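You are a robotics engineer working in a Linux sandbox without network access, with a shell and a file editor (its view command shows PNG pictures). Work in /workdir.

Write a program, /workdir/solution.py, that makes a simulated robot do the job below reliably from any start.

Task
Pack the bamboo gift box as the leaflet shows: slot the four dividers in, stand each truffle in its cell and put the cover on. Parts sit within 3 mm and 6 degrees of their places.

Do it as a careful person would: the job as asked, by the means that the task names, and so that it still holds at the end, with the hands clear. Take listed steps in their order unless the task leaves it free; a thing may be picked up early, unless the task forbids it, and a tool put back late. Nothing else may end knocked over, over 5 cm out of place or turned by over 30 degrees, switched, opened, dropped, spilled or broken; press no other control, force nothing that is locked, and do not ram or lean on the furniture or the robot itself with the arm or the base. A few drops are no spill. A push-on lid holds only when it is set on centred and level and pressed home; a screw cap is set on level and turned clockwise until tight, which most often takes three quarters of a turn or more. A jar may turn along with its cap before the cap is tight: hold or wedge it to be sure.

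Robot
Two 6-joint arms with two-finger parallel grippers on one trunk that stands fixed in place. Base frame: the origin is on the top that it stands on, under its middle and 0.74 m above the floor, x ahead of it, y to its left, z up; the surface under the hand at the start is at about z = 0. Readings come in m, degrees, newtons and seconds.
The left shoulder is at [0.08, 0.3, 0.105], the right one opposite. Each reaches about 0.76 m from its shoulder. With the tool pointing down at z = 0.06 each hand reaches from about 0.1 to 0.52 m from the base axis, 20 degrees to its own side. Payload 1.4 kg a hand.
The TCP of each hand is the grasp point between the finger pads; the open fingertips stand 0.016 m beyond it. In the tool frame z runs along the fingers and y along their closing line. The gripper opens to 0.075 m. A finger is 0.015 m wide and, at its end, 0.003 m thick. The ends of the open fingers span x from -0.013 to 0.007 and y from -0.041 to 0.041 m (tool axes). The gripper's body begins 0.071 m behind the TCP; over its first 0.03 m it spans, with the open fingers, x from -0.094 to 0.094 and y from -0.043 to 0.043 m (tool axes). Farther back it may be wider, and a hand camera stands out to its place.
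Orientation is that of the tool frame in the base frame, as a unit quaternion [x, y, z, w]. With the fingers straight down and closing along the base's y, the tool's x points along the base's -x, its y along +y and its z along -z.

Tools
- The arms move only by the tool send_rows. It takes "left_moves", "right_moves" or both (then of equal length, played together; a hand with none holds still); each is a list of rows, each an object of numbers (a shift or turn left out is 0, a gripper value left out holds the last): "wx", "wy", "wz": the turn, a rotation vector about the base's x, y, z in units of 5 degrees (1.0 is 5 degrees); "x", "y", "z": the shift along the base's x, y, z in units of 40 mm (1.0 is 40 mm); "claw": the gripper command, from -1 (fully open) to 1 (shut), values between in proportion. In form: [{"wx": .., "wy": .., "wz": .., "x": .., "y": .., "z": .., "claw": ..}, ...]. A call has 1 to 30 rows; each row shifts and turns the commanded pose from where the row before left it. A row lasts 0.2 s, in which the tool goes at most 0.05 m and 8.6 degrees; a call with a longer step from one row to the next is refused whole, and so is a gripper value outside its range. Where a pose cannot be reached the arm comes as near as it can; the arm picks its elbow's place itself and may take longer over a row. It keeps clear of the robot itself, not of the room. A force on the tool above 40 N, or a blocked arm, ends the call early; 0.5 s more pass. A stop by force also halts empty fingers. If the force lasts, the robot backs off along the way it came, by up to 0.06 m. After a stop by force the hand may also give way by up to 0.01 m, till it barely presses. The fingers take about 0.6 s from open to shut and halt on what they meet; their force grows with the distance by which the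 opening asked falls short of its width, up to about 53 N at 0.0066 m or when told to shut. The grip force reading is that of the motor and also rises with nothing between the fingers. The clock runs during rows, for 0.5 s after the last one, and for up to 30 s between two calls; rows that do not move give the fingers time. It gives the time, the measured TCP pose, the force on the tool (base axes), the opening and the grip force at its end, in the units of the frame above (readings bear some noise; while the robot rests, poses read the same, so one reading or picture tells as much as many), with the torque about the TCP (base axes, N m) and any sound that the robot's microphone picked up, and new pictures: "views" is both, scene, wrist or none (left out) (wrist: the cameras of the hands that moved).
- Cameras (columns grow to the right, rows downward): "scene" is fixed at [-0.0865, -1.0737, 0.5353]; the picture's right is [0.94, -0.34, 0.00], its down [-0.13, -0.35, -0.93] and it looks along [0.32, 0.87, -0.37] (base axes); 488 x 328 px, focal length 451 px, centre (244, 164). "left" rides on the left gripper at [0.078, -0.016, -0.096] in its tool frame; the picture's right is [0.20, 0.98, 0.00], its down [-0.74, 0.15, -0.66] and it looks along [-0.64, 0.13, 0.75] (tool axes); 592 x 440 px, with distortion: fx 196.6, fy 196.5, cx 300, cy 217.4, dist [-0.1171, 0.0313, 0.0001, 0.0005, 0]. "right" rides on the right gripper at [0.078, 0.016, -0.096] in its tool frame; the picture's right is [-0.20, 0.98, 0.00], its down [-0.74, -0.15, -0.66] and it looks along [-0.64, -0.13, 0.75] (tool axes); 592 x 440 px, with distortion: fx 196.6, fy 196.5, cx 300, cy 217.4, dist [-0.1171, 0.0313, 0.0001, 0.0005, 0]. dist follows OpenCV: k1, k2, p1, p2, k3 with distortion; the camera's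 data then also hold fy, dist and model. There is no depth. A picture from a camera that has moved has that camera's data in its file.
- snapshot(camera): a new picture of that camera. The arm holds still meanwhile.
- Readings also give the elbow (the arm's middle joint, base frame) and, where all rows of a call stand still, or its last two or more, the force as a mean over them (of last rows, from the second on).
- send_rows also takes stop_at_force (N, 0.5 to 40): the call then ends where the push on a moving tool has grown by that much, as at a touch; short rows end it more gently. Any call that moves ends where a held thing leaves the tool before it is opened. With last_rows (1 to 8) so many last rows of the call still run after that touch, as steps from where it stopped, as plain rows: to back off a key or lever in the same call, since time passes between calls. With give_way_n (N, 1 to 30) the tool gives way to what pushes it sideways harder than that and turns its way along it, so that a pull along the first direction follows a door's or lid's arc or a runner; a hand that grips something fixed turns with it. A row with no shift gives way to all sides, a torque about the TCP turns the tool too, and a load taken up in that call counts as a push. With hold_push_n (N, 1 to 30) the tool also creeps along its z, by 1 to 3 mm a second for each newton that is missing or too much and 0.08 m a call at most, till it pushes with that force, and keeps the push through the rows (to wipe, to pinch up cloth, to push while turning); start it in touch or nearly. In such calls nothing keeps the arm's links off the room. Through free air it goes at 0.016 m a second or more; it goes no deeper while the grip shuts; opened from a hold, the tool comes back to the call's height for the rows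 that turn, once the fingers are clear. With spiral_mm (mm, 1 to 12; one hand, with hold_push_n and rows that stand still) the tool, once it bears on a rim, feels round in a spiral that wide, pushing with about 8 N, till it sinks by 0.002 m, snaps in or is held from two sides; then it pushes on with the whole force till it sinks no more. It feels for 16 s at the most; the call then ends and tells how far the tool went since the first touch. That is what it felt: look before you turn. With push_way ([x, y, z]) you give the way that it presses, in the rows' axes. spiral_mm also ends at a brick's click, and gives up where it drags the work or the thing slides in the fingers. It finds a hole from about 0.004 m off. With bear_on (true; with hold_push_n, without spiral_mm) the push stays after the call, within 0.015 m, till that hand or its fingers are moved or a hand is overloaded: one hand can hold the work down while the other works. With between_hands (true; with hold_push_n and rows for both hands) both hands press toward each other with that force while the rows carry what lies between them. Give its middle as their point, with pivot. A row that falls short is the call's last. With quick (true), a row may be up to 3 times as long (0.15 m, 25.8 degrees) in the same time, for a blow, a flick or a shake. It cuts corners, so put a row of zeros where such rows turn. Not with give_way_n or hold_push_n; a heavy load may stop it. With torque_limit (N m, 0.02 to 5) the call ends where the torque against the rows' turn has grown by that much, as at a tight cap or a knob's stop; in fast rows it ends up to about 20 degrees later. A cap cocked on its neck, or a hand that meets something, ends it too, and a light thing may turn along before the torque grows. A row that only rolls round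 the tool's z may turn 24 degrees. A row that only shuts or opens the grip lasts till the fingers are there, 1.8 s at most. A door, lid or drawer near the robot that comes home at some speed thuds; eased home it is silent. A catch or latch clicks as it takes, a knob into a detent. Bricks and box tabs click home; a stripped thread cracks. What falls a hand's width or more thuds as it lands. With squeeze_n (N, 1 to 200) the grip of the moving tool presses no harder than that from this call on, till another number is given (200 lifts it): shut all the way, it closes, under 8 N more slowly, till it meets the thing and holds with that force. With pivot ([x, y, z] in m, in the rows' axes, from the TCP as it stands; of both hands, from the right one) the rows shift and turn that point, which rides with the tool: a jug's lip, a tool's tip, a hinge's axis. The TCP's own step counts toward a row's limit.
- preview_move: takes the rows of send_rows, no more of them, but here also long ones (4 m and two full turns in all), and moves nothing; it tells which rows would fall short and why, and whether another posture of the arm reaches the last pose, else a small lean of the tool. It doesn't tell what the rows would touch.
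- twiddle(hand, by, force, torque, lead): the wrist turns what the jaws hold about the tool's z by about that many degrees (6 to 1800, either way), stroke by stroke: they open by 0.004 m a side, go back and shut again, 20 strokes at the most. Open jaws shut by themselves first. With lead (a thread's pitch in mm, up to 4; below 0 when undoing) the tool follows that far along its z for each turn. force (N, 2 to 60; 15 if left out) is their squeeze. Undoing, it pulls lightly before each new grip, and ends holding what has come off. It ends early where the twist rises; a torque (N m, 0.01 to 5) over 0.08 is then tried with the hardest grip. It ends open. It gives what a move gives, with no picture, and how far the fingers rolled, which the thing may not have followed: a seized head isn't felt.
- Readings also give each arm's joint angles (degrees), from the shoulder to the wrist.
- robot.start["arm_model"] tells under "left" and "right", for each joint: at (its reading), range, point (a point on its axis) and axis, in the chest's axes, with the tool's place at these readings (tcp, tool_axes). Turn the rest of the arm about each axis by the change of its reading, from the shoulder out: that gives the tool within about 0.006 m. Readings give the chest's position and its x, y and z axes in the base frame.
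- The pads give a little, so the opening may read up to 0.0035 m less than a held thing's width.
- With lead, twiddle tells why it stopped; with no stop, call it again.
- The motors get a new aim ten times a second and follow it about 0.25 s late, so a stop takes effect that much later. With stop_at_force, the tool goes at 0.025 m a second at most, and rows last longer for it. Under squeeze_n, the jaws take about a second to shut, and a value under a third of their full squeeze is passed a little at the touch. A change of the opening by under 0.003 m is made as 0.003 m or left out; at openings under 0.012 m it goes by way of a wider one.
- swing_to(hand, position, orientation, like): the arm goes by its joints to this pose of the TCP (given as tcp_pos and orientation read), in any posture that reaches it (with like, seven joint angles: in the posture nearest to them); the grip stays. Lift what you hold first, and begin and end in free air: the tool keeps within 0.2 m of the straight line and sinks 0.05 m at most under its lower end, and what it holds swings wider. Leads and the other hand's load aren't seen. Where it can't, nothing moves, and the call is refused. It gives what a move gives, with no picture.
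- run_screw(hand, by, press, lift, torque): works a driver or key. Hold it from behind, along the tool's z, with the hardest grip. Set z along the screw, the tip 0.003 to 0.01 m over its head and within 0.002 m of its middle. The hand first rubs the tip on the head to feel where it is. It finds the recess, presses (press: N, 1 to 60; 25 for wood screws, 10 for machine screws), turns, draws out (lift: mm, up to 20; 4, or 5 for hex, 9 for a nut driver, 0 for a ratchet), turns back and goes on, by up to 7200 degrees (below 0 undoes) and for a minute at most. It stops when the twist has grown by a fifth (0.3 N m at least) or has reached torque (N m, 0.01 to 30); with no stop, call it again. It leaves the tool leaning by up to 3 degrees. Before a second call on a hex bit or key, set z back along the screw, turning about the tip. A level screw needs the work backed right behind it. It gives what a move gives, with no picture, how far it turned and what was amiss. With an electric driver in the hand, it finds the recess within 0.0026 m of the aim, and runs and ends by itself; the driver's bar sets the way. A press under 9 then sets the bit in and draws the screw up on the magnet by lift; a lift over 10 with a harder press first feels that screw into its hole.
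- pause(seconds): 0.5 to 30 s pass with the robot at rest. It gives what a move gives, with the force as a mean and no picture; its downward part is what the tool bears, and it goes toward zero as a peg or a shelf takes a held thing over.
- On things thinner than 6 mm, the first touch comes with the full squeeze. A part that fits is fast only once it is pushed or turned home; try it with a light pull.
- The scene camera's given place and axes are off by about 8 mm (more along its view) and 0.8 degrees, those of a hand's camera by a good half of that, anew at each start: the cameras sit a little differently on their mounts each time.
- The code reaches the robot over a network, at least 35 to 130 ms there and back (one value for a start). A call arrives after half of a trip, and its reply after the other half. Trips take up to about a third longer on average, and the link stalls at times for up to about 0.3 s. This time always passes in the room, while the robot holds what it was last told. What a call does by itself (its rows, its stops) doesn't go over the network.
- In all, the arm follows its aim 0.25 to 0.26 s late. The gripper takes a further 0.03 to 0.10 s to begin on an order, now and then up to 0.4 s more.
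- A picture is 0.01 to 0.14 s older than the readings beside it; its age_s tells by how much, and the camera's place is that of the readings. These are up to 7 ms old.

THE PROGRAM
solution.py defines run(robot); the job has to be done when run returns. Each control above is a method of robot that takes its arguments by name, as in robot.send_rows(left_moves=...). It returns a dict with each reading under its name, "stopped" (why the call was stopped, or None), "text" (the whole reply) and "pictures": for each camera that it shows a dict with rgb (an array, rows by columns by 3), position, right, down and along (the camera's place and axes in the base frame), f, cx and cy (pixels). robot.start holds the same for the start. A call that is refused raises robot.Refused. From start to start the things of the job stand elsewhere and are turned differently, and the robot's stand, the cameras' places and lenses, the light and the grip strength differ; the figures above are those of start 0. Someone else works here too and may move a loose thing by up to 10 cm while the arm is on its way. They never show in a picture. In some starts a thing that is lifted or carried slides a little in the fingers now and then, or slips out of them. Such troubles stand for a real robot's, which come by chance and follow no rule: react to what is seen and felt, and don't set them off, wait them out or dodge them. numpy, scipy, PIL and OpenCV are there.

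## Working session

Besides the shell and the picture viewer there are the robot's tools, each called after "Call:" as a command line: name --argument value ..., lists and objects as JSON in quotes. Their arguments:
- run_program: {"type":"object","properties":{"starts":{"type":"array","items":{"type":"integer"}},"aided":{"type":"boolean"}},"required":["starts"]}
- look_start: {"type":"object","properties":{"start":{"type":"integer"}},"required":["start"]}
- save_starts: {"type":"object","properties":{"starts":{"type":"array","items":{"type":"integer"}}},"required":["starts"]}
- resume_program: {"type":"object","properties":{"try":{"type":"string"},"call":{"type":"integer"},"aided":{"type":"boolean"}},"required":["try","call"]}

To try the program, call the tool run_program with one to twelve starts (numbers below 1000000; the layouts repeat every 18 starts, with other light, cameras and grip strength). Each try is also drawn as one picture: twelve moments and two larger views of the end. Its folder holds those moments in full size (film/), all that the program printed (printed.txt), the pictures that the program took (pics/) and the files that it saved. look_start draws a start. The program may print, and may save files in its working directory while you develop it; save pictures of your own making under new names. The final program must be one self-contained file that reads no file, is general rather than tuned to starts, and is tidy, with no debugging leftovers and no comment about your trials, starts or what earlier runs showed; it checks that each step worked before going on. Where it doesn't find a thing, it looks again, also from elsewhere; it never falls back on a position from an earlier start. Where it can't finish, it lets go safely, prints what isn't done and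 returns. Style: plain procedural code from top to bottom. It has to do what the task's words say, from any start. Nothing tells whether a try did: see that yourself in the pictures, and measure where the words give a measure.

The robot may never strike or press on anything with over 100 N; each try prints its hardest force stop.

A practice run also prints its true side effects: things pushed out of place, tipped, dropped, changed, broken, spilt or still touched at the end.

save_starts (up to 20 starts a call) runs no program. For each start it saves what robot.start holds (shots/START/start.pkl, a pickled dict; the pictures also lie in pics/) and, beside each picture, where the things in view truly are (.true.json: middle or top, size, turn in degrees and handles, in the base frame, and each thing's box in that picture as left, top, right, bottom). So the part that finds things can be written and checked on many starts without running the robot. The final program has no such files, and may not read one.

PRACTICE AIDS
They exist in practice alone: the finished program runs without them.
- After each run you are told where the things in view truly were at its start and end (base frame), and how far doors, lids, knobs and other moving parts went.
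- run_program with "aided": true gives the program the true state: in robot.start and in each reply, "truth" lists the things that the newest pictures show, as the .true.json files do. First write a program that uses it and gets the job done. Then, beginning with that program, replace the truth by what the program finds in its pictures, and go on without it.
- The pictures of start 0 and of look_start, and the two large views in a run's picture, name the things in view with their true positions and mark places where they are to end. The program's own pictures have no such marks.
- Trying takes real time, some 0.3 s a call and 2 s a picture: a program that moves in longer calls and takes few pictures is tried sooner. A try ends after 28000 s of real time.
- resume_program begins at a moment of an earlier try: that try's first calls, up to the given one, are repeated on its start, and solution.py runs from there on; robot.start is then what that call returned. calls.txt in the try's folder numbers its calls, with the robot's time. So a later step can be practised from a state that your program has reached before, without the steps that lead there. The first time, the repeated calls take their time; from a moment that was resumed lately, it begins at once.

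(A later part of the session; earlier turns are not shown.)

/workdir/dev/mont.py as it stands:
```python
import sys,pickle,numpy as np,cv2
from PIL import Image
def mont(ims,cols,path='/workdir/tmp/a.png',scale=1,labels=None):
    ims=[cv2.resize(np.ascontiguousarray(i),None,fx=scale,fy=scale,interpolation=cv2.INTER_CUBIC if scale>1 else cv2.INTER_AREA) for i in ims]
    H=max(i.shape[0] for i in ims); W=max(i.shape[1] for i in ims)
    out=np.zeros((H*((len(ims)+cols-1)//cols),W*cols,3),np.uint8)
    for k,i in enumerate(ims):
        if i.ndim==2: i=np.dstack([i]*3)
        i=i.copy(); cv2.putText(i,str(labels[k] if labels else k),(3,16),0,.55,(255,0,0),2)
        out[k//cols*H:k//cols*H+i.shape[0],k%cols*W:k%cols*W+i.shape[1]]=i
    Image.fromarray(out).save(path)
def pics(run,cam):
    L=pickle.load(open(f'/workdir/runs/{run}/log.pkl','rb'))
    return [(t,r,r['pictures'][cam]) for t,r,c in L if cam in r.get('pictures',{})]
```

```bash
cd /workdir/dev; cat p/e_find* p/f_truffle*
```

```text
# ---------------------------------------------------------------- finding box, stand, cover and leaflet

CELL = 3 * MM


def solids(name):
    """A thing's blocks, with all that stands in it by now."""
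    if name == "cover":
        return COVER
    if name == "stand":
        return STAND + [strip_block(y, STAND_TOP - STRIP_HEIGHT) for y in WORLD["waiting"]]
    strips = [turned([strip_block((k % 2 - 0.5) * PITCH, FLOOR)], [k // 2])[0] for k in range(WORLD["slotted"])]
    places = [np.array(cell)[:, None] * PITCH / MM + (-12, 12) for cell in WORLD["filled"]]
    return BOX + strips + [block(x, y, (8, 34), OTHER) for x, y in places]


def evidence(name, colours):
    """From -1 to 1: how much colours look like that thing's."""
    warm, red = hues(colours)
    bright = colours.mean(-1)
    if name == "cover":
        return 2 * ramp(warm - 1.6 * red, 0.05, 0.3) * ramp(warm, 0.15, 0.4) * (bright > 0.12) - 1
    if name == "leaflet":
        return 2 * ramp(-warm, 0.04, 0.12) * ramp(bright, 0.7, 0.9) - 1
    return 2 * ramp(red, 0.1, 0.2) * ramp(warm, 0.2, 0.4) * (bright > 0.12) - 1


def template(name, yaw):
    """Weights for the evidence round a thing's middle (the leaflet: the middle of its foot), seen from above."""
    steps = np.arange(-85, 86) * CELL if name == "leaflet" else np.arange(-50, 51) * CELL
    x, y = (apply(shift(yaw=-yaw), np.stack(np.meshgrid(steps, steps, 0), -1))[:, :, 0, :2] / MM).transpose(2, 0, 1)
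    side = np.maximum(abs(x), abs(y))
    if name == "box":
        inside, outside = side < 86, (side > 94) & (side < 112)
    elif name == "cover":
        inside, outside = abs(side - 82) < 4, abs(abs(side - 82) - 14) < 4
    elif name == "stand":
        inside = (abs(abs(x) - 50) < 7) & (abs(y) < 68) | (abs(x) < 50) & (abs(y) < 4)
        outside = (abs(abs(abs(x) - 50) - 22) < 9) & (abs(y) < 68) & (abs(y) > 12) | (abs(x) < 60) & (abs(abs(y) - 84) < 8)
    else:
        inside = (x > 0) & (x < 15) & (abs(y) < 210)
        outside = (x < 0) & (x > -20) & (abs(y) < 240) | (x > 0) & (x < 15) & (abs(abs(y) - 228) < 14)
    return (inside / inside.sum() - outside / outside.sum()).astype(np.float32) / 2


def search(name, pictures):
    """The likeliest places (score, x, y, yaw) of a thing in pictures."""
    height = {"box": 17 * MM, "stand": 15 * MM, "cover": COVER_TOP, "leaflet": 0}[name]
    total = count = 0
    for picture in pictures:
        camera = camera_of(picture)
        colours, good, places = from_above(picture, camera, height, (0.35, 0), 0.66, CELL)
        weight = good / norm(places - camera[:3, 3], axis=-1) ** 4
        total, count = total + weight * evidence(name, colours), count + weight
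    seen = (total / (count + 10)).astype(np.float32)
    yaws = {"stand": np.arange(0, 180, 5), "leaflet": np.arange(-45, 46, 2)}.get(name, np.arange(0, 90, 4)) * DEG
    scores = np.array([cv2.filter2D(seen, -1, template(name, yaw), borderType=cv2.BORDER_CONSTANT) for yaw in yaws])
    best, found = scores.max(0), []
    for _ in range(3):
        at = np.unravel_index(best.argmax(), best.shape)
        found.append((best[at], *places[at][:2], yaws[scores[:, at[0], at[1]].argmax()]))
        best[norm(places - places[at], axis=-1) < 0.03] = -1
    return found


def sight(picture, name, spread=None):
    """Fits a thing near where it is expected; if it is there, the filter learns from that."""
    guess, slope = expect(picture, name)
    expected = slope @ WORLD["spread"] @ slope.T
    seen, support, weight = track(picture, guess, solids(name), 2 * expected if spread is None else spread(guess, expected))
    if support < 0.5:
        return False
    surprise = untwist(inv(guess) @ seen)
    if surprise @ inv(expected + inv(weight + np.eye(6))) @ surprise > 25:
        loosen(name, 20 * MM, 10 * DEG)
    learn(picture, name, seen, weight)
    return True


def spread_after_search(guess, expected):
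    """A search fixes the thing's turn and the line of sight to it."""
    way = inv(guess)[:3, 3] / norm(guess[:3, 3])
    known = np.diag([0, 0, 0, 0, 0, (4 * DEG) ** -2])
    known[:3, :3] = (np.eye(3) - np.outer(way, way)) / (7 * MM) ** 2
    return inv(inv(2 * expected) + known)


def discover(pictures, name):
    """Looks for a thing anywhere in these pictures."""
    state, spread, where = WORLD["state"], WORLD["spread"], PLACES[name]
    candidates = [(*found, k) for k, one in enumerate(pictures) for found in search(name, [one])]
    for score, x, y, yaw, k in sorted(candidates, reverse=True)[:4]:
        WORLD["state"], WORLD["spread"] = state.copy(), spread.copy()
        WORLD["state"][where] = x, y, state[where][2] + wrap(yaw - state[where][2], np.pi / (1 if name == "stand" else 2))
        WORLD["spread"][where] = WORLD["spread"][:, where] = 0
        loosen(name, 0.1, 0.5)
        if score > 0.12 and sight(pictures[k], name, spread_after_search):
            WORLD["found"].add(name)
            return True
    WORLD["state"], WORLD["spread"] = state, spread
    return False


def shown(picture, name):
    """The share of a thing that should be in the picture and near enough."""
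    points = apply(expect(picture, name)[0], outline(np.array(solids(name)), 20 * MM)[0])
    return np.mean(in_view(picture, points)[1] & (norm(points, axis=1) < 0.42))


def study(pictures, name):
    """Learns a thing's place, and the arm's errors, from all pictures that show it."""
    pictures = sorted(pictures, key=lambda one: -shown(one, name))
    if not (name in WORLD["found"] and sight(pictures[0], name)) and not discover(pictures, name):
        return False
    for picture in sorted(pictures, key=lambda one: -shown(one, name))[1:]:
        if shown(picture, name) > 0.45:
            renew_play(picture["hand"])
            sight(picture, name)
    return True


def find_leaflet(pictures):
    """The leaflet leans back; its z runs up the sheet from the middle of its foot."""
    _, x, y, yaw = search("leaflet", pictures)[0]
    WORLD["leaflet"] = shift(x, y, 0, yaw) @ twist([0, 0, 0, 0, 25 * DEG, 0])


def behind_leaflet(eye, points):
    eye, points = apply(inv(WORLD["leaflet"]), eye), apply(inv(WORLD["leaflet"]), points)
    crossing = eye + (points - eye) * np.clip(eye[0] / (eye[0] - points[..., :1] + 1e-9), 0, 1)
    return (points[..., 0] > -8 * MM) & (np.abs(crossing[..., 1]) < 0.225)
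# ---------------------------------------------------------------- seeing truffles
# A truffle is a dict of its kind, its middle and its axis (from foot to top).

KINDS = ("pink", "white", "dark")
HALF_HEIGHT, DOT = 14 * MM, 13.2 * MM
PROFILE = np.array([(12, -14), (13, -2), (12.3, 5), (11.2, 8.8), (8.6, 11.5), (4.5, 13.1), (2, 13.8)]) * MM
SKIN = np.array([(r * np.cos(a), r * np.sin(a), z) for r, z in PROFILE for a in np.arange(36) * 10 * DEG])
UP = np.array([0, 0, 1.0])
GRAIN, PATCH = 0.5 * MM, 76


def axis_for(tilt, yaw):
    return np.array([np.sin(tilt) * np.cos(yaw), np.sin(tilt) * np.sin(yaw), np.cos(tilt)])


def tilt_of(axis):
    return np.arccos(np.clip(axis[2], -1, 1))


def along(axis, position):
    """A pose whose z runs along the axis and whose y is level."""
    return shift(*position, np.arctan2(axis[1], axis[0])) @ twist([0, 0, 0, 0, tilt_of(axis), 0])


def blur(image, mm):
    return cv2.GaussianBlur(image.astype(np.float32), (0, 0), mm)


def ring_mean(image, inner, outer):
    steps = np.arange(-int(outer), int(outer) + 1)
    radius = np.hypot(*np.meshgrid(steps, steps))
    ring = ((radius >= inner) & (radius <= outer)).astype(np.float32)
    return cv2.filter2D(image.astype(np.float32), -1, ring / ring.sum())


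def body_evidence(kind, colours):
    """From 0 to 1: how much colours look like that chocolate."""
    (warm, red), bright = hues(colours), colours.mean(-1)
    if kind == "pink":
        return ramp(red, 0.15, 0.3) * ramp(red - warm, -0.05, 0.1)
    if kind == "dark":
        return ramp(bright, 0.55, 0.4) * ramp(warm, -0.15, -0.02) * ramp(warm - red, 0.25, 0.1)
    return ramp(bright, 0.45, 0.7) * ramp(warm, -0.03, 0.05) * ramp(red, 0.14, 0.07)


def dot_evidence(kind, colours, per_mm):
    """From 0 to 1: how much each place looks like the dot on that chocolate."""
    middle, ring = blur(colours, 1.1 * per_mm), ring_mean(colours, 5.5 * per_mm, 7.5 * per_mm)
    if kind == "pink":
        return ramp(hues(ring)[1] - hues(middle)[1], 0.08, 0.25) * ramp(middle[..., 1] - ring[..., 1], 0.05, 0.2)
    if kind == "dark":
        return ramp((middle - ring) @ [1, 0.5, -1.5] / (ring.mean(-1) + 0.3), 0.15, 0.6)
    return ramp(1 - middle[..., 1] / (ring[..., 1] + 0.01), 0.15, 0.45) * ramp(hues(middle)[1] - hues(ring)[1], 0.03, 0.15)


def patch_at(picture, point):
    """The picture as a camera would take it that looks straight at the point."""
    camera = camera_of(picture)
    distance = norm(point - camera[:3, 3])
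    view = along((point - camera[:3, 3]) / distance, camera[:3, 3])
    steps = np.arange(-PATCH, PATCH + 1) * GRAIN
    pixels, good = in_view(picture, apply(inv(camera) @ view, np.stack(np.meshgrid(steps, steps, distance), -1)[:, :, 0]))
    colours = np.maximum(cv2.remap(picture["image"], pixels.astype(np.float32), None, cv2.INTER_CUBIC), 0)
    smooth = blur(colours, 0.7)
    mixed = np.dstack([smooth.mean(2), 1.5 * (smooth[..., 0] - smooth[..., 2]), 1.5 * (smooth[..., 0] - smooth[..., 1])])
    change = np.stack(np.gradient(mixed, axis=(1, 0)), -1) * distance / picture["f"] / GRAIN
    return dict(view=view, distance=distance, colours=colours, good=good, change=change, level=smooth.mean(2) + 0.2)


def in_patch(patch, points):
    points = apply(inv(patch["view"]), points)
    return points[..., :2] / points[..., 2:] * patch["distance"] / GRAIN + PATCH


def contour(patch, middle, axis):
    """Points along a truffle's outline in the patch, and their outward normals."""
    hull = cv2.convexHull(in_patch(patch, apply(along(axis, middle), SKIN)).astype(np.float32))[:, 0]
    hull = np.vstack([hull, hull[:1]])
    length = np.r_[0, np.cumsum(norm(np.diff(hull, axis=0), axis=1))]
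    points = np.transpose([np.interp(np.arange(48) / 48 * length[-1], length, column) for column in hull.T])
    normals = (np.roll(points, -1, 0) - np.roll(points, 1, 0))[:, ::-1] * [1, -1]
    return points, normals / norm(normals, axis=1, keepdims=True)


def facing(patch, axis):
    return -axis @ patch["view"][:3, 2]


def match_truffle(patch, kind, middle, axes, reach):
    """The best (score, middle, axis) among these axes and all places across the view within reach of the middle."""
    reach, ways = int(reach / GRAIN), np.array([(np.cos(a), np.sin(a)) for a in np.arange(12) * 15 * DEG])
    steps = norm(patch["change"] @ ways.T, axis=2) / patch["level"][..., None]
    edges = np.where(patch["good"][..., None], ramp(steps - np.roll(steps, 6, 2), 0.008, 0.06), 0.25)
    edges = [blur(cv2.dilate(edges[..., k], np.ones((2, 2))), 1) for k in range(12)]
    body = blur(np.where(patch["good"], body_evidence(kind, patch["colours"]), 0.3), 1)
    dot = cv2.dilate(dot_evidence(kind, patch["colours"], MM / GRAIN) * patch["good"], np.ones((3, 3)))

    def mean_at(images, points):
        corners = np.clip(np.round(points).astype(int) - reach, 0, 2 * (PATCH - reach))
        return np.mean([image[v:v + 2 * reach + 1, u:u + 2 * reach + 1] for image, (u, v) in zip(images, corners)], 0)

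    found = []
    for k, axis in enumerate(axes):
        points, normals = contour(patch, middle, axis)
        turns = np.round(np.arctan2(normals[:, 1], normals[:, 0]) / (15 * DEG)).astype(int) % 12
        score = mean_at([edges[turn] for turn in turns], points) + 0.06 * (k == 0)
        score += 0.5 * (mean_at([body] * 24, (points - 7 * normals)[::2]) - mean_at([body] * 24, (points + 7 * normals)[::2]))
        shows = ramp(facing(patch, axis), -0.1, 0.3)
        score += 0.5 * shows * mean_at([dot], [in_patch(patch, middle + DOT * axis)]) + 0.15 * (1 - shows)
        v, u = np.unravel_index(score.argmax(), score.shape)
        found.append((score[v, u], middle + patch["view"][:3, :2] @ [u - reach, v - reach] * GRAIN, axis))
    return max(found, key=lambda one: one[0])


def dot_in(patch, kind, guess):
    """The middle of the dot near the guess, or None."""
    places = np.stack(np.meshgrid(*[np.arange(2 * PATCH + 1)] * 2), -1)
    fits = dot_evidence(kind, patch["colours"], MM / GRAIN) * (norm(places - guess, axis=2) < 7) * patch["good"]
    if fits.max() < 0.5:
        return None
    at = np.average(places.reshape(-1, 2), 0, fits.ravel() ** 4)
    for _ in range(3):
        radius = norm(places - at, axis=2) * GRAIN / MM
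        ground = np.median(patch["colours"][(radius > 5) & (radius < 6.5)], 0)
        step = np.median(patch["colours"][radius < 2.5], 0) - ground
        share = ramp((patch["colours"] - ground) @ step / (step @ step + 1e-6), 0.3, 0.6) * (radius < 5.5)
        at = np.average(places.reshape(-1, 2), 0, share.ravel() + 1e-9)
    return at


def refine_truffle(patch, kind, middle, axis, anchor, firmness, tilt_sigma):
    """Fits middle and axis to the outline and the dot; firmness (3 x 3) holds the middle to the anchor."""
    dot = dot_in(patch, kind, in_patch(patch, middle + DOT * axis)) if facing(patch, axis) > 0.35 else None
    start, x, offsets = along(axis, middle), np.zeros(5), np.arange(-4, 4.1, 0.5)
    pixel = patch["distance"] / 0.15

    def pose_for(x):
        return start @ twist(np.r_[x, 0])

    for _ in range(3):
        points, normals = contour(patch, pose_for(x)[:3, 3], pose_for(x)[:3, 2])
        across = points[:, None] + normals[:, None] * offsets[:, None]
        change = sample(patch["change"].reshape(*patch["good"].shape, 6), across).reshape(48, -1, 3, 2)
        steps = norm(np.einsum("nkcd,nd->nkc", change, normals), axis=2)
        rows, at = np.arange(48), 1 + (steps * np.exp(-offsets ** 2 / 24))[:, 1:-1].argmax(1)
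        low, top, high = (steps[rows, at + k] for k in (-1, 0, 1))
        found = offsets[at] + np.clip(0.25 * (low - high) / np.minimum(low - 2 * top + high, -1e-9), -0.5, 0.5)
        level, good = sample(np.dstack([patch["level"], patch["good"]]), across).transpose(2, 0, 1)
        weights = ramp(top / level[:, 8], 0.01, 0.08) * (good.min(1) > 0.9) / pixel

        def supports(x):
            return (in_patch(patch, apply(pose_for(x), SKIN)) @ normals.T).max(0)

        def misses(x):
            pose = pose_for(x)
            spot = [] if dot is None else (in_patch(patch, pose[:3, 3] + DOT * pose[:3, 2]) - dot) / (0.3 * pixel)
            return np.r_[(supports(x) - wanted) * weights / 1.2, spot, firmness @ (pose[:3, 3] - anchor), x[3:] / tilt_sigma]

        wanted = supports(x) + found
        x = least_squares(misses, x, loss="soft_l1", f_scale=0.7, x_scale=[MM] * 3 + [0.1] * 2, max_nfev=8).x
    return pose_for(x)[:3, 3], pose_for(x)[:3, 2]


POSTURES = [UP] + [axis_for(tilt * DEG, yaw * DEG) for tilt, step in ((22, 45), (86, 15)) for yaw in range(0, 360, step)]


def see_truffle(picture, kind, near, firmness=np.diag([10, 10, 200]), axes=POSTURES, reach=16 * MM):
    """The truffle of that kind near a place, or None; firmness (1 / m) tells how well the place is known."""
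    patch = patch_at(picture, near)
    score, middle, axis = match_truffle(patch, kind, near, axes, reach)
    if score < 0.6:
        return None
    way = middle - patch["view"][:3, 3]
    middle = middle + way * (firmness @ way) @ (firmness @ (near - middle)) / norm(firmness @ way) ** 2
    middle, axis = refine_truffle(patch, kind, middle, axis, near, firmness, 0.4)
    usual = axes[0] @ axis > np.cos(10 * DEG)
    if usual:
        middle, axis = refine_truffle(patch, kind, middle, axes[0], near, firmness, 1e-3)
    points, normals = contour(patch, middle, axis)
    inner = sample(np.dstack([body_evidence(kind, patch["colours"]) * patch["good"], patch["good"]]), points - 8 * normals)
    score = match_truffle(patch, kind, middle, [axis], MM)[0]
    if score < 0.8 or inner[:, 0].sum() < 0.35 * inner[:, 1].sum() + 1:
        return None
    return dict(kind=kind, middle=middle, axis=axis, score=score)


def truffle_hints(picture):
    """Places in a picture that look somewhat like a truffle: (strength, kind, place)."""
    camera = camera_of(picture)
    colours, good, places = from_above(picture, camera, 20 * MM, camera[:2, 3], 0.3, 1.5 * MM)
    distance = norm(places - camera[:3, 3], axis=-1)
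    good &= (distance < 0.38) & ~behind_leaflet(camera[:3, 3], places)
    good &= (norm(places[..., :2], axis=-1) > 0.06) & (places[..., 0] > 0.02)
    good &= np.abs(apply(inv(place_of("cover")), places)[..., :2]).max(-1) > 0.095
    good &= np.abs(apply(inv(place_of("stand")), places)[..., :2]).max(-1) > 0.078
    hints = []
    for kind in KINDS:
        body = body_evidence(kind, colours) * good
        strength = ring_mean(body, 0, 6) - 1.3 * ring_mean(body, 14, 18)
        if kind == "white":
            strength = np.maximum(strength, 0.9 * dot_evidence(kind, colours, 1 / 1.5) * (ring_mean(colours.mean(2), 4, 6) > 0.5))
        strength = blur(strength * good, 1)
        peaks = (strength == cv2.dilate(strength, np.ones((17, 17)))) & (strength > 0.25)
        hints += [(value - far, kind, place - 3 * MM * UP)
                  for value, far, place in zip(strength[peaks], distance[peaks], places[peaks])]
    return hints


def spot_truffles(pictures):
    """All truffles that the pictures show, the surest first."""
    found = []
    hints = [(*hint, picture) for picture in pictures for hint in truffle_hints(picture)]
    for _, kind, place, picture in sorted(hints, key=lambda hint: -hint[0])[:150]:
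        if any(norm(place - one["middle"]) < 22 * MM and one["score"] > 1.3 for one in found):
            continue
        truffle = see_truffle(picture, kind, place)
        if truffle:
            rivals = [one for one in found if norm((truffle["middle"] - one["middle"])[:2]) < 21 * MM]
            if all(one["score"] < truffle["score"] for one in rivals):
                found = [one for one in found if not any(one is rival for rival in rivals)] + [truffle]
    return sorted(found, key=lambda one: -one["score"])
```

```bash
cd /workdir/dev; cat p/g_go* p/h_plan* p/i_strip*
```

```text
# ---------------------------------------------------------------- getting about

HIGH, OPEN = 0.09, 0.08
LOOKOUTS = {"left": [(0.4, 15), (0.4, -20), (0.4, -58), (0.2, -85), (0.2, -42), (0.2, 5)],
            "right": [(0.4, -25), (0.4, 5), (0.4, 35), (0.4, 65), (0.19, 75), (0.19, 35), (0.19, -5), (0.19, -50)]}


def around(hand, radius, bearing, height):
    """The tool pointing down at that distance and bearing from the arm's base."""
    x, y = ARMS[hand]["base"][:2] + radius * np.array([np.cos(bearing), np.sin(bearing)])
    return pointing((x, y, height), bearing)


def radius_of(hand, point):
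    return norm(point[..., :2] - ARMS[hand]["base"][:2], axis=-1)


def raised(pose, height):
    return shift(z=max(0, height - pose[2, 3])) @ pose


def rise(hand, height=HIGH):
    tool = tool_pose(hand)
    if tool[2, 3] < height - 0.01:
        move(hand, eased(hand, raised(tool, height)), stride=20 * MM)


def park(hand):
    if not ARMS[hand].get("parked"):
        rise(hand)
        move(hand, eased(hand, around(hand, 0.25, np.sign(ARMS[hand]["base"][1]) * 50 * DEG, 0.12)))
        ARMS[hand]["parked"] = True


def travel(hand, goal, height=HIGH):
    """Goes over everything to a place above the goal, with the other arm out of the way."""
    park(HANDS[hand == "left"])
    ARMS[hand]["parked"] = False
    rise(hand, height)
    if move(hand, eased(hand, raised(goal, height)))["stopped"]:
        raise Trouble("the %s arm was stopped on its way" % hand)


def survey(hand):
    """Pictures of all the table within the arm's reach."""
    pictures = []
    for radius, bearing in LOOKOUTS[hand]:
        travel(hand, around(hand, radius, bearing * DEG, 0.13))
        pictures.append(look(hand))
    return pictures


def locate(hand, name):
    """Takes a picture and brings the thing's place up to date."""
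    loosen(name, 0.7 * MM, 0.3 * DEG)
    picture = look(hand)
    if not (sight(picture, name) or discover([picture], name)):
        raise Trouble("the %s is not to be seen" % name)
    return picture


def visit(hand, name):
    """Looks at a thing from above; if it isn't there, looks for it all over the table."""
    for _ in range(3):
        place = place_of(name)[:3, 3]
        travel(hand, around(hand, np.clip(radius_of(hand, place), 0.2, 0.42), bearing_of(hand, place), 0.12))
        try:
            picture = locate(hand, name)
        except Trouble:
            discover(survey(hand), name)
            continue
        if norm(place_of(name)[:3, 3] - place) < 0.03:
            return picture
    raise Trouble("the %s is not to be found" % name)


def close_in(hand, name, relative, within, stride=15 * MM):
    """Moves to a pose given in a thing's frame, looking and correcting till the tool is there."""
    for _ in range(5):
        before = place_of(name)
        if move(hand, before @ relative, within, stride)["stopped"]:
            raise Trouble("the %s hand met something" % hand)
        picture = locate(hand, name)
        if norm((place_of(name) - before)[:3, 3]) > 15 * MM or abs(yaw_of(inv(before) @ place_of(name))) > 12 * DEG:
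            raise Trouble("the %s has moved" % name)
        if off_by(hand, place_of(name) @ relative) < within:
            break
    if off_by(hand, place_of(name) @ relative) > within + 3 * MM:
        raise Trouble("the %s hand doesn't get to its place at the %s" % (hand, name))
    return picture


def take(hand, least, most, squeeze=200):
    """Shuts the fingers on a thing of about that width."""
    WORLD["taken"] = dict(hand=hand, pose=tool_pose(hand), least=least, opening=ARMS[hand]["width"])
    if not least < grip(hand, 0, squeeze) < most:
        raise Trouble("the %s hand has no proper hold" % hand)


def holding():
    return WORLD["taken"] and ARMS[WORLD["taken"]["hand"]]["width"] > WORLD["taken"]["least"]


def check_hold():
    if not holding():
        raise Trouble("a part has slipped out of the fingers")


def let_go(hand, width):
    grip(hand, width)
    WORLD["taken"] = None


def give_back():
    """Sets a thing that is still in the fingers down where it was taken, and lifts the hands clear."""
    taken = WORLD["taken"]
    if holding():
        if off_by(taken["hand"], taken["pose"]) > 10 * MM:
            travel(taken["hand"], taken["pose"], max(HIGH, taken["pose"][2, 3] + 0.06))
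            move(taken["hand"], eased(taken["hand"], shift(z=15 * MM) @ taken["pose"]), MM)
        move(taken["hand"], shift(z=MM) @ taken["pose"], stride=4 * MM)
    if taken:
        let_go(taken["hand"], taken["opening"])
    for hand in HANDS:
        rise(hand)
# ---------------------------------------------------------------- choosing how to take a thing and set it down

def hand_points(width):
    """Points on the outside of the fingers, the gripper's body and the wrist."""
    points = [(x, y, z) for x in (-94, -47, 0, 47, 94) for y in (-65, 0, 65) for z in (-65, -100, -180)]
    for z in (16, 13, 10, 7, 4, 0, -5, -12, -20, -32, -48):
        back, thick = (np.interp(-z, (-16, 4, 24, 48), sizes) for sizes in ((-7, -27, -47, -94), (3, 10, 17, 29)))
        points += [(x, side * (width / MM / 2 + y), z) for x in np.linspace(back, 6, 4) for y in (0, thick) for side in (-1, 1)]
    return np.array(points) * MM


def gap_to(blocks, place, points):
    points, blocks = apply(inv(place), points)[..., None, :], np.array(blocks)
    return np.maximum(blocks[:, :3] - points, points - blocks[:, 3:6]).max(-1).min(-1)


def room_at(points, but=None):
    """How far points are from all that stands on the table, but for one thing."""
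    gaps = [norm(points[..., :2], axis=-1) - np.where(points[..., 2] < 0.06, 0.062, 0.045),
            gap_to([block((-12, 200), (-225, 225), (-100, 320), OTHER)], WORLD["leaflet"], points),
            gap_to(solids("box"), place_of("box"), points)]
    if but != "stand":
        gaps.append(gap_to([block((-78, 78), (-72, 72), (0, 32 if WORLD["waiting"] else 22), OTHER)], place_of("stand"), points))
    if but != "cover":
        gaps.append(gap_to([block((-88, 88), (-88, 88), (0, 44), OTHER), block((-14, 14), (-14, 14), (0, 64), OTHER)],
                           place_of("cover"), points))
    gaps += [norm(points - one["middle"], axis=-1) - 18 * MM for one in WORLD["loose"] if one is not but]
    return np.min(gaps, 0)


def awkwardness(hand, poses, way, width, but=None, floor=0.0):
    """A cost for each tool pose, which is come at from the pose that way(poses) gives; infinite where it can't be done."""
    poses = np.array(poses)
    angles, margin = solve(hand, poses)
    margin = np.minimum(margin, solve(hand, way(poses))[1])
    cost, fit = np.full(len(poses), np.inf), margin > 2 * DEG
    if fit.any():
        points = np.einsum("knij,pj->knpi", np.array([poses[fit], way(poses[fit])])[..., :3, :], np.c_[hand_points(width), np.ones(221)])
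        room = np.minimum(room_at(points, but), points[..., 2] - floor).min((0, 2))
        cost[fit] = (np.arccos(np.clip(-poses[fit, 2, 2], -1, 1)) / (20 * DEG) + np.abs(angles[fit, 5]) / (180 * DEG)
                     + 2 * ramp(margin[fit], 12 * DEG, 0) + 2 * ramp(room, 8 * MM, 0) + 10 * ramp(room, 0, -2 * MM))
        cost[fit] = np.where(room > -2 * MM, cost[fit], np.inf)
    return cost


def from_over(poses):
    return shift(z=28 * MM) @ poses


def from_behind(poses):
    return poses @ shift(z=-35 * MM)


def can_get_to(hand, goal):
    """Asks the robot whether the arm gets there without meeting the robot itself."""
    park(HANDS[hand == "left"])
    arm = ARMS[hand]
    poses = way_to(hand, arm["angles"], solve(hand, goal)[0][0], 35 * MM)[::-4][::-1]
    rows = rows_along(np.concatenate([[links(hand, arm["aim"], true=False)[-1]], poses]))
    return "last pose" not in WORLD["robot"].preview_move(**{hand + "_moves": rows})["text"]


def easiest(costs, what):
    """Where in an array of costs the least one lies."""
    costs = np.array(costs)
    if not np.isfinite(costs.min()):
        raise Trouble("there is no way to " + what)
    return np.unravel_index(costs.argmin(), costs.shape)
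# ---------------------------------------------------------------- the dividers
# A divider's frame lies in the middle of its top edge, with x along it.

STRIP_LEANS = np.array([0, 10, 20, 30]) * DEG


def strip_hold(lean):
    return pointing((-3 * MM, 0, -12 * MM), 0, lean) @ shift(z=-16 * MM)


def either_end(seat):
    return np.array([seat, seat @ shift(yaw=np.pi)])


def strip_costs(hand, name, seat, hold):
    return awkwardness(hand, place_of(name) @ either_end(seat) @ hold, from_over, 12 * MM, name)


def slot_in(hand, seat, hold):
    """Lowers the divider that the hand holds into its slots in the box."""
    seat = either_end(seat)[easiest(strip_costs(hand, "box", seat, hold), "reach the divider's slots")]
    travel(hand, place_of("box") @ seat @ hold)
    locate(hand, "box")
    for height, within in ((40, 2), (27, 1), (20.5, 0.7)):
        close_in(hand, "box", shift(z=height * MM) @ seat @ hold, within * MM)
        check_hold()
    for height in (13, 6, 0):
        move(hand, place_of("box") @ shift(z=height * MM) @ seat @ hold, stride=4 * MM)
        locate(hand, "box")
    let_go(hand, 16 * MM)


def put_divider():
    k = WORLD["slotted"]
    hand = min(HANDS, key=lambda one: radius_of(one, place_of("stand")[:3, 3]))
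    visit(hand, "stand")
    y = min(WORLD["waiting"], key=lambda y: apply(place_of("stand"), [0, y, 0])[0])
    rest, seat = shift(0, y, STAND_TOP), shift(yaw=k // 2 * np.pi / 2) @ shift(0, (k % 2 - 0.5) * PITCH, RIM)
    lean, end = easiest([strip_costs(hand, "stand", rest, hold) + strip_costs(hand, "box", seat, hold).min()
                         for hold in map(strip_hold, STRIP_LEANS)], "carry a divider to the box")
    hold = strip_hold(STRIP_LEANS[lean])
    grasp = either_end(rest)[end] @ hold
    travel(hand, place_of("stand") @ grasp)
    grip(hand, 20 * MM)
    close_in(hand, "stand", shift(z=22 * MM) @ grasp, 1.5 * MM)
    close_in(hand, "stand", grasp, MM, 6 * MM)
    take(hand, 1.2 * MM, 4.5 * MM)
    look(hand)
    move(hand, shift(z=15 * MM) @ tool_pose(hand), stride=6 * MM)
    WORLD["waiting"].remove(y)
    loosen("stand", 2 * MM, DEG)
    rise(hand)
    look(hand)
    for tries_left in (2, 1, 0):
        try:
            slot_in(hand, seat, hold)
            break
        except Trouble:
            if not (tries_left and holding()):
                raise
            visit(hand, "box")
    WORLD["slotted"] += 1
    move(hand, shift(z=20 * MM) @ tool_pose(hand), stride=6 * MM)
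    loosen("box", 2 * MM, DEG)
    locate(hand, "box")
```

```bash
cd /workdir/dev; cat p/j_pack* p/k_cover* p/m_main* dbg.py e8.py an.py
```

```text
# ---------------------------------------------------------------- the truffles

CELLS = {(i, j): KINDS[abs(i) + abs(j)] for i in (-1, 0, 1) for j in (-1, 0, 1)}
WIDE, NARROW, GENTLE = 42 * MM, 32 * MM, 3.5
CELL_YAWS = np.array([quarter * 90 + extra for quarter in range(4) for extra in (-15, 0, 15)]) * DEG
YAWS = np.arange(0, 360, 15) * DEG
IN_HAND = np.array([-1.5, 0, 12.5]) * MM


def cell_middle(cell):
    return np.array([cell[0] * PITCH, cell[1] * PITCH, FLOOR + HALF_HEIGHT])


def in_box(truffle):
    return np.abs(apply(inv(place_of("box")), truffle["middle"])[:2]).max() < 78 * MM


def cell_of(truffle):
    return tuple(int(k) for k in np.round(apply(inv(place_of("box")), truffle["middle"])[:2] / PITCH))


def forget(truffle):
    WORLD["loose"] = [one for one in WORLD["loose"] if one is not truffle]


def list_truffles(pictures):
    """Notes the truffles that are still to be packed, and the places where the table is bare."""
    found = [one for one in spot_truffles(pictures) if cell_of(one) not in WORLD["filled"]]
    wanted = [kind for cell, kind in CELLS.items() if cell not in WORLD["filled"]]
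    WORLD["loose"] = [one for kind in KINDS for one in [one for one in found if one["kind"] == kind][:wanted.count(kind)]]
    total = count = 0
    for picture in pictures:
        camera = camera_of(picture)
        colours, good, places = from_above(picture, camera, 0, (0.3, 0), 0.3, 10 * MM)
        weight = good / norm(places - camera[:3, 3], axis=-1) ** 4
        total, count = total + weight * (colours.mean(-1) > 0.65) * (np.abs(hues(colours)[0]) < 0.15), count + weight
    WORLD["bare"] = places[cv2.erode(total / (count + 1), np.ones((7, 7)), borderValue=0) > 0.5]


def holds(leans, yaws, middle=IN_HAND):
    """Tool poses in a truffle's frame, for each lean and yaw."""
    return np.array([[pointing((0, 0, 0), yaw, lean) @ shift(*-middle) for yaw in yaws] for lean in leans])


def cell_costs(hand, cell, options):
    poses = place_of("box") @ shift(*cell_middle(cell)) @ options.reshape(-1, 4, 4)
    return awkwardness(hand, poses, from_over, NARROW).reshape(options.shape[:2])


def plan_pick(truffle, cell):
    """The hand and its pose in the truffle's frame: if it can be done, such that the truffle can go straight to its cell."""
    lying = tilt_of(truffle["axis"]) > 50 * DEG
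    leans = np.array([50, 58, 66, -50] if lying else [-32, -24, -12, 0, 8, 16, 24, 30, 36]) * DEG
    options, pose = holds(leans, YAWS), along(truffle["axis"], truffle["middle"])
    way, width = (from_over, NARROW) if in_box(truffle) else (from_behind, WIDE)
    poses, costs = pose @ options.reshape(-1, 4, 4), []
    for hand in HANDS:
        cost = awkwardness(hand, poses, way, width, truffle, truffle["middle"][2] - 12 * MM)
        cost += 0.4 * (norm(way(poses) - tool_pose(hand), axis=(1, 2)) > 0.15)
        onward = np.minimum(cell_costs(hand, cell, holds(leans, CELL_YAWS)).min(1), 8)
        costs.append(cost.reshape(options.shape[:2]) + onward[:, None])
    costs = np.array(costs)
    for _ in range(120):
        at = easiest(costs, "take the %s truffle" % truffle["kind"])
        hand, hold = HANDS[at[0]], options[at[1:]]
        if can_get_to(hand, pose @ hold) and can_get_to(hand, way(pose @ hold)):
            return hand, pose @ hold, way, width
        costs[at] = np.inf
    raise Trouble("the robot is in its own way at the %s truffle" % truffle["kind"])


def see_again(hand, truffle, reach):
    """Brings a truffle's place up to date by a new picture; tells how far it lies from where it was thought to be."""
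    picture = look(hand)
    seen = see_truffle(picture, truffle["kind"], truffle["middle"], np.eye(3) * 150, reach=reach)
    if not seen or seen["score"] < 1.1:
        others = [one["middle"] for one in WORLD["loose"] if one is not truffle]
        near = [one for one in spot_truffles([picture]) if one["kind"] == truffle["kind"] and cell_of(one) not in WORLD["filled"]
                and all(norm(one["middle"] - other) > 25 * MM for other in others)]
        if not near:
            forget(truffle)
            raise Trouble("a %s truffle isn't where it was" % truffle["kind"])
        seen = near[0]
    moved = seen["middle"] - truffle["middle"]
    truffle.update(seen)
    return moved


def pick_truffle(truffle, cell):
    """Takes the truffle; gives the hand, and the truffle's middle and axis in the tool's frame."""
    seen_by = None
    for _ in range(5):
        hand, grasp, way, width = plan_pick(truffle, cell)
        if seen_by == hand and off_by(hand, way(grasp)) < 30 * MM:
            break
        travel(hand, way(way(grasp)))
        grip(hand, width)
        move(hand, eased(hand, shift(z=12 * MM) @ way(grasp)), 3 * MM, 20 * MM)
        see_again(hand, truffle, 20 * MM)
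        seen_by = hand
    for step in (way, np.copy):
        for _ in range(3):
            move(hand, step(grasp), MM, 8 * MM)
            moved = see_again(hand, truffle, 10 * MM)
            grasp = shift(*moved) @ grasp
            if norm(moved) > 15 * MM:
                raise Trouble("a %s truffle has moved" % truffle["kind"])
            if off_by(hand, step(grasp)) < 2.2 * MM:
                break
    if off_by(hand, grasp) > 5 * MM:
        raise Trouble("the %s hand doesn't get to a truffle" % hand)
    to_tool = inv(tool_pose(hand))
    held = dict(kind=truffle["kind"], middle=apply(to_tool, truffle["middle"]) * [1, 0, 1], axis=to_tool[:3, :3] @ truffle["axis"])
    take(hand, 19 * MM, 30 * MM, GENTLE)
    look(hand)
    move(hand, way(tool_pose(hand)), stride=10 * MM)
    forget(truffle)
    return hand, held


def lean_of(held):
    return np.arctan2(held["axis"][0], -held["axis"][2])


def see_in_cell(picture, cell):
    """The truffle that stands in a cell, in the box's frame; None if there is no such one."""
    box = place_of("box")
    seen = see_truffle(picture, CELLS[cell], apply(box, cell_middle(cell)), np.diag([10, 10, 5000]), reach=12 * MM)
    return seen and dict(seen, middle=apply(inv(box), seen["middle"]))


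def set_in_cell(hand, held, cell):
    """Stands the truffle in its cell, and shifts it till it is in the middle."""
    options = holds([lean_of(held)], CELL_YAWS, held["middle"])
    goal = shift(*cell_middle(cell)) @ options[easiest(cell_costs(hand, cell, options), "reach the cell")]
    travel(hand, place_of("box") @ goal)
    locate(hand, "box")
    close_in(hand, "box", shift(z=28 * MM) @ goal, 1.5 * MM)
    check_hold()
    close_in(hand, "box", shift(z=10 * MM) @ goal, MM, 8 * MM)
    for _ in range(4):
        close_in(hand, "box", shift(z=2 * MM) @ goal, 0.7 * MM, 4 * MM)
        let_go(hand, NARROW)
        seen = see_in_cell(locate(hand, "box"), cell)
        if not seen or tilt_of(seen["axis"]) > 10 * DEG:
            break
        off = seen["middle"] - cell_middle(cell)
        if norm(off[:2]) < 1.3 * MM:
            WORLD["filled"].add(cell)
            break
        here = inv(place_of("box")) @ tool_pose(hand)
        middle = apply(inv(here), seen["middle"])
        move(hand, tool_pose(hand) @ shift(y=middle[1]), stride=4 * MM)
        goal = shift(*cell_middle(cell) - goal[:3, 3] - goal[:3, :3] @ (middle * [1, 0, 1])) @ goal
        take(hand, 19 * MM, 30 * MM, GENTLE)
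    move(hand, from_over(tool_pose(hand)), stride=8 * MM)
    locate(hand, "box")


def set_aside(hand, held):
    """Stands the truffle on the bare table, where both hands can get at it."""
    spots = WORLD["bare"] + HALF_HEIGHT * UP
    far = np.maximum(*[radius_of(one, spots) for one in HANDS])
    spots = spots[np.argsort(10 * ramp(far, 0.4, 0.6) + 5 * ramp(room_at(spots), 80 * MM, 25 * MM) + 3 * ramp(spots[:, 0], 0.2, 0.1))]
    options = holds([np.clip(lean_of(held), -33 * DEG, 38 * DEG)], YAWS, held["middle"])[0]
    for spot in spots[:200:10]:
        poses = shift(*spot + 5 * MM * UP) @ options
        costs = awkwardness(hand, poses, from_over, WIDE)
        if np.isfinite(costs.min()) and can_get_to(hand, poses[costs.argmin()]):
            travel(hand, poses[costs.argmin()])
            look(hand)
            check_hold()
            move(hand, from_over(poses[costs.argmin()]), 2 * MM, 20 * MM)
            move(hand, poses[costs.argmin()], stride=5 * MM)
            look(hand)
            let_go(hand, WIDE)
            look(hand)
            move(hand, eased(hand, from_behind(tool_pose(hand))), stride=10 * MM)
            WORLD["loose"].insert(0, dict(kind=held["kind"], middle=spot, axis=UP))
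            return
    raise Trouble("there is no room to set a truffle down")


def put_truffle():
    """Brings one truffle to its cell, or to a place from which it can get there."""
    if not WORLD["loose"]:
        list_truffles(survey("left") + survey("right"))
    if not WORLD["loose"]:
        raise Trouble("no more truffles are to be found")
    truffle = min(WORLD["loose"], key=lambda one: (not in_box(one), "score" in one, one["middle"][1]))
    cells = [cell for cell, kind in CELLS.items() if kind == truffle["kind"] and cell not in WORLD["filled"]]
    cell = min(cells, key=lambda cell: (cell != cell_of(truffle), radius_of("right", apply(place_of("box"), cell_middle(cell)))))
    hand, held = pick_truffle(truffle, cell)
    if cell_costs(hand, cell, holds([lean_of(held)], CELL_YAWS, held["middle"])).min() < 9:
        set_in_cell(hand, held, cell)
    else:
        set_aside(hand, held)
# ---------------------------------------------------------------- the cover

KNOB_GRIP = 46 * MM


def seats_for(hold):
    return np.array([shift(z=FLOOR, yaw=quarter * np.pi / 2) @ hold for quarter in range(4)])


def seat_costs(hand, hold):
    return awkwardness(hand, place_of("box") @ seats_for(hold), lambda poses: shift(z=45 * MM) @ poses, 30 * MM, "cover")


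def held_cover(picture, hold, spread):
    """The tool's pose in the frame of the cover that it holds."""
    eye = ARMS[picture["hand"]]["eye"]
    pivot = adjoint(shift(z=KNOB_GRIP + 5 * MM))
    seen, support, _ = track(picture, inv(hold @ eye), COVER, pivot @ np.diag(spread) ** 2 @ pivot.T)
    if support < 0.4:
        raise Trouble("the cover isn't to be seen in the hand")
    return inv(eye @ seen)


def put_cover():
    hand = min(HANDS, key=lambda one: radius_of(one, place_of("cover")[:3, 3]))
    visit(hand, "box")
    visit(hand, "cover")
    options = np.array([pointing((0, 0, KNOB_GRIP), yaw, lean * DEG) @ shift(z=-16 * MM)
                        for lean in (0, 10, 18, 24, 30, 36) for yaw in YAWS])
    costs = awkwardness(hand, place_of("cover") @ options, from_behind, WIDE, "cover", COVER_TOP)
    costs = [cost + seat_costs(hand, hold).min() if np.isfinite(cost) else cost for cost, hold in zip(costs, options)]
    hold = options[easiest(costs, "carry the cover to the box")]
    travel(hand, place_of("cover") @ from_behind(hold), 0.11)
    grip(hand, WIDE)
    close_in(hand, "cover", from_behind(hold), 2 * MM)
    close_in(hand, "cover", hold, MM, 6 * MM)
    take(hand, 8 * MM, 24 * MM, 25)
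    look(hand)
    carry = hold[2, 3] + 60 * MM
    rise(hand, carry)
    look(hand)
    tool = tool_pose(hand)
    inward = around(hand, min(0.33, radius_of(hand, tool[:3, 3])), bearing_of(hand, tool[:3, 3]), carry)
    move(hand, shift(*(inward - place_of("cover") @ hold)[:3, 3]) @ place_of("cover") @ hold, stride=25 * MM)
    spread = [3 * MM] * 3 + [3 * DEG, 3 * DEG, 5 * DEG]
    hold = held_cover(look(hand), hold, spread)
    quarter, = easiest(seat_costs(hand, hold), "reach the box with the cover")
    travel(hand, place_of("box") @ seats_for(hold)[quarter], carry)
    hold = held_cover(locate(hand, "box"), hold, spread)
    for height, within in ((42, 2), (30, 1), (22, 0.7), (21, 0.7)):
        picture = close_in(hand, "box", shift(z=height * MM) @ seats_for(hold)[quarter], within * MM, 8 * MM)
        check_hold()
        hold = held_cover(picture, hold, spread)
    for height in (13, 6, 0):
        move(hand, place_of("box") @ shift(z=height * MM) @ seats_for(hold)[quarter], stride=4 * MM)
        look(hand)
    let_go(hand, WIDE)
    move(hand, eased(hand, from_behind(tool_pose(hand))), stride=10 * MM)
    look(hand)
    rise(hand, carry)
    WORLD["covered"] = True
# ---------------------------------------------------------------- the job

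def look_around():
    pictures = {}
    for hand in HANDS:
        pictures[hand] = survey(hand)
        find_fingertips(pictures[hand])
    find_leaflet(pictures["left"] + pictures["right"])
    for name in PLACES:
        if not any([study(pictures[hand], name) for hand in HANDS if hand == "left" or name == "box"]):
            raise Trouble("the %s is not to be found" % name)
    find_leaflet(pictures["left"] + pictures["right"])
    list_truffles(pictures["left"] + pictures["right"])


def keep_at(step, done, tries):
    """Repeats a step till its work is done; after trouble it lets go and starts the step afresh."""
    while not done():
        try:
            step()
        except Trouble as trouble:
            print("Trouble:", trouble)
            give_back()
            tries -= 1
            if not tries:
                raise


def job():
    look_around()
    keep_at(put_divider, lambda: WORLD["slotted"] == 4, 3)
    keep_at(put_truffle, lambda: len(WORLD["filled"]) == 9, 6)
    keep_at(put_cover, lambda: WORLD.get("covered"), 2)
    for hand in HANDS:
        park(hand)
import pickle, time
np.set_printoptions(precision=1, suppress=True, linewidth=200)
LOG=[]
def show(x):
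    x=np.asarray(x); x=untwist(x) if x.ndim==2 else x
    return np.r_[x[:3]*1e3,x[3:]/DEG].round(1)
def keep(tag,hand,picture,**k):
    LOG.append(dict(tag=tag,hand=hand,pic={a:b for a,b in picture.items() if a not in('image','mask')},cam=links(hand)[7],tool=tool_pose(hand),width=ARMS[hand]['width'],truth=WORLD['truth'],angles=ARMS[hand]['angles'].copy(),time=WORLD['reply']['time_s'],call=len(CALLS)-1,world={a:__import__('copy').deepcopy(WORLD.get(a)) for a in('waiting','slotted','filled','loose','taken','leaflet','spread')},**k))
CALLS=[]
class Tap:
    def __init__(s,r): s.r=r; s.start=r.start; s.Refused=r.Refused; WORLD['truth']=r.start.get('truth'); CALLS.append(('start',{},r.start))
    def __getattr__(s,n):
        def f(**k):
            try: a=getattr(s.r,n)(**k)
            except s.r.Refused as e: CALLS.append((n,k,str(e))); raise
            if a.get('truth'): WORLD['truth']=a['truth']
            b=dict(a)
            if 'pictures' in b: b['pictures']={c:dict(p) for c,p in b['pictures'].items()}
            CALLS.append((n,k,b)); return a
        return f
def save():
    pickle.dump(LOG,open('log.pkl','wb')); pickle.dump(CALLS,open('calls.pkl','wb'))
def truths(name=None):
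    for r in (WORLD['truth'],WORLD['robot'].start['truth']):
        a=[t for t in r if name is None or name in t['name']]
        if a: return a
def spy():
    G=globals(); tr,lk,mv=track,look,move
    def track2(picture,guess,blocks,spread):
        r=tr(picture,guess,blocks,spread); OUT.write(f"   track n{len(blocks)} pic{picture.get('id')} sup {r[1]:.2f} innov {show(inv(guess)@r[0])}\n"); return r
    def look2(hand):
        p=lk(hand); p['id']=len(LOG); import sys; keep(sys._getframe(1).f_code.co_name+'<'+sys._getframe(2).f_code.co_name,hand,p,state=WORLD['state'].copy(),eye=ARMS[hand]['eye']); return p
    def move2(hand,goal,*a,**k):
        n=len(CALLS); r=mv(hand,goal,*a,**k); import sys
        OUT.write(f"t{r['time_s']} c{len(CALLS)-1} {sys._getframe(1).f_code.co_name} {hand} x{len(CALLS)-n} to {goal[:3,3]*1e3} miss {show(inv(tool_pose(hand))@goal)} F{r[hand+'_wrist_force']} w{r[hand+'_grip_width']*1e3:.1f} {r['stopped'] or ''} {'OOR' if 'out of reach' in r['text'] else ''}\n"); OUT.flush(); return r
    st=see_truffle
    def see2(picture,kind,near,*a,**k):
        r=st(picture,kind,near,*a,**k); import sys; who=sys._getframe(1).f_code.co_name
        if who!='spot_truffles':
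            OUT.write(f"   {who} {kind} pic{picture.get('id')} "+(f"{r['middle']*1e3} d{(r['middle']-near)*1e3} tilt {tilt_of(r['axis'])/DEG:.0f} s{r['score']:.2f}" if r else 'None')+'\n')
            LOG[picture['id']].setdefault('seen',[]).append((who,kind,near,r))
        return r
    gr=grip
    def grip2(hand,width,*a):
        r=gr(hand,width,*a); OUT.write(f"t{WORLD['reply']['time_s']} c{len(CALLS)-1} grip {hand} {width*1e3:.0f} -> {r*1e3:.1f} force {WORLD['reply'][hand+'_gripper_force']}\n"); return r
    G.update(track=track2,look=look2,move=move2,see_truffle=see2,grip=grip2)
OUT=open('trace.txt','w')
def say(*a): print(*a); print('>>>',*a,file=OUT); OUT.flush()
def tpose(t):
    return shift(*t['centre'],t['yaw']*DEG)
def verdict(): print('done',WORLD['slotted'],len(WORLD['filled']),WORLD.get('covered'))
_print=print
def print(*a,**k):
    _print(*a,**k)
    if 'file' not in k: _print('>>>',*a,file=OUT); OUT.flush()
def say(*a): print(*a)
def run(robot):
    set_up(Tap(robot)); spy()
    try: job()
    except Trouble as e: say('GAVE UP',e)
    finally: save()
    verdict()
import sys,pickle,glob; sys.path.insert(0,'/workdir/dev')
from mont import mont
import numpy as np
np.set_printoptions(precision=1, suppress=True, linewidth=200)
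for f in sorted(glob.glob('/workdir/dev/p/[a-y]_*.py')): exec(compile(open(f).read(),f,'exec'))
def log(run): return pickle.load(open(glob.glob(f'/workdir/runs/{run}*/log.pkl')[0],'rb'))
def show(x):
    x=np.asarray(x); x=untwist(x) if x.ndim==2 else x
    return np.r_[x[:3]*1e3,x[3:]/DEG].round(1)
def crop(im,uv,r):
    u,v=np.round(uv).astype(int); return cv2.copyMakeBorder(im,200,200,200,200,0)[max(v+200-r,0):v+200+r,max(u+200-r,0):u+200+r]
def load(run):
    """set the library up on a recorded run; returns the log with pictures in the library's form"""
    C=pickle.load(open(glob.glob(f'/workdir/runs/{run}*/calls.pkl')[0],'rb'))
    class R: start=C[0][2]
    set_up(R); L=log(run)
    for e in L:
        if 'pic' in e: e['pic'].update(hand=e['hand'],angles=e['angles'],width=e['width']); prepare(e['pic'])
    return L
def masked(p,sc=1):
    im=(255*(p['rgb']/255.)**.7).astype(np.uint8); m=p['mask'].astype(np.uint8); im[m!=cv2.erode(m,np.ones((3,3)))]=(0,255,0); return im
def scatter(x,y,c=None,W=240,H=200,xr=None,yr=None,t=''):
    im=np.full((H,W,3),255,np.uint8); xr=xr or (min(x),max(x)); yr=yr or (min(y),max(y))
    f=lambda a,b:(int((a-xr[0])/(xr[1]-xr[0])*(W-10)+5),int(H-5-(b-yr[0])/(yr[1]-yr[0])*(H-10)))
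    cv2.line(im,f(xr[0],0),f(xr[1],0),(150,)*3); cv2.line(im,f(0,yr[0]),f(0,yr[1]),(150,)*3); im[0]=im[:,0]=0
    for i,(a,b) in enumerate(zip(x,y)): k=i/len(x) if c is None else c[i]; cv2.circle(im,f(a,b),2,(int(255*k),0,int(255*(1-k))),-1)
    cv2.putText(im,t+' y%.2f..%.2f'%yr,(30,12),0,.4,(0,0,0)); return im
```

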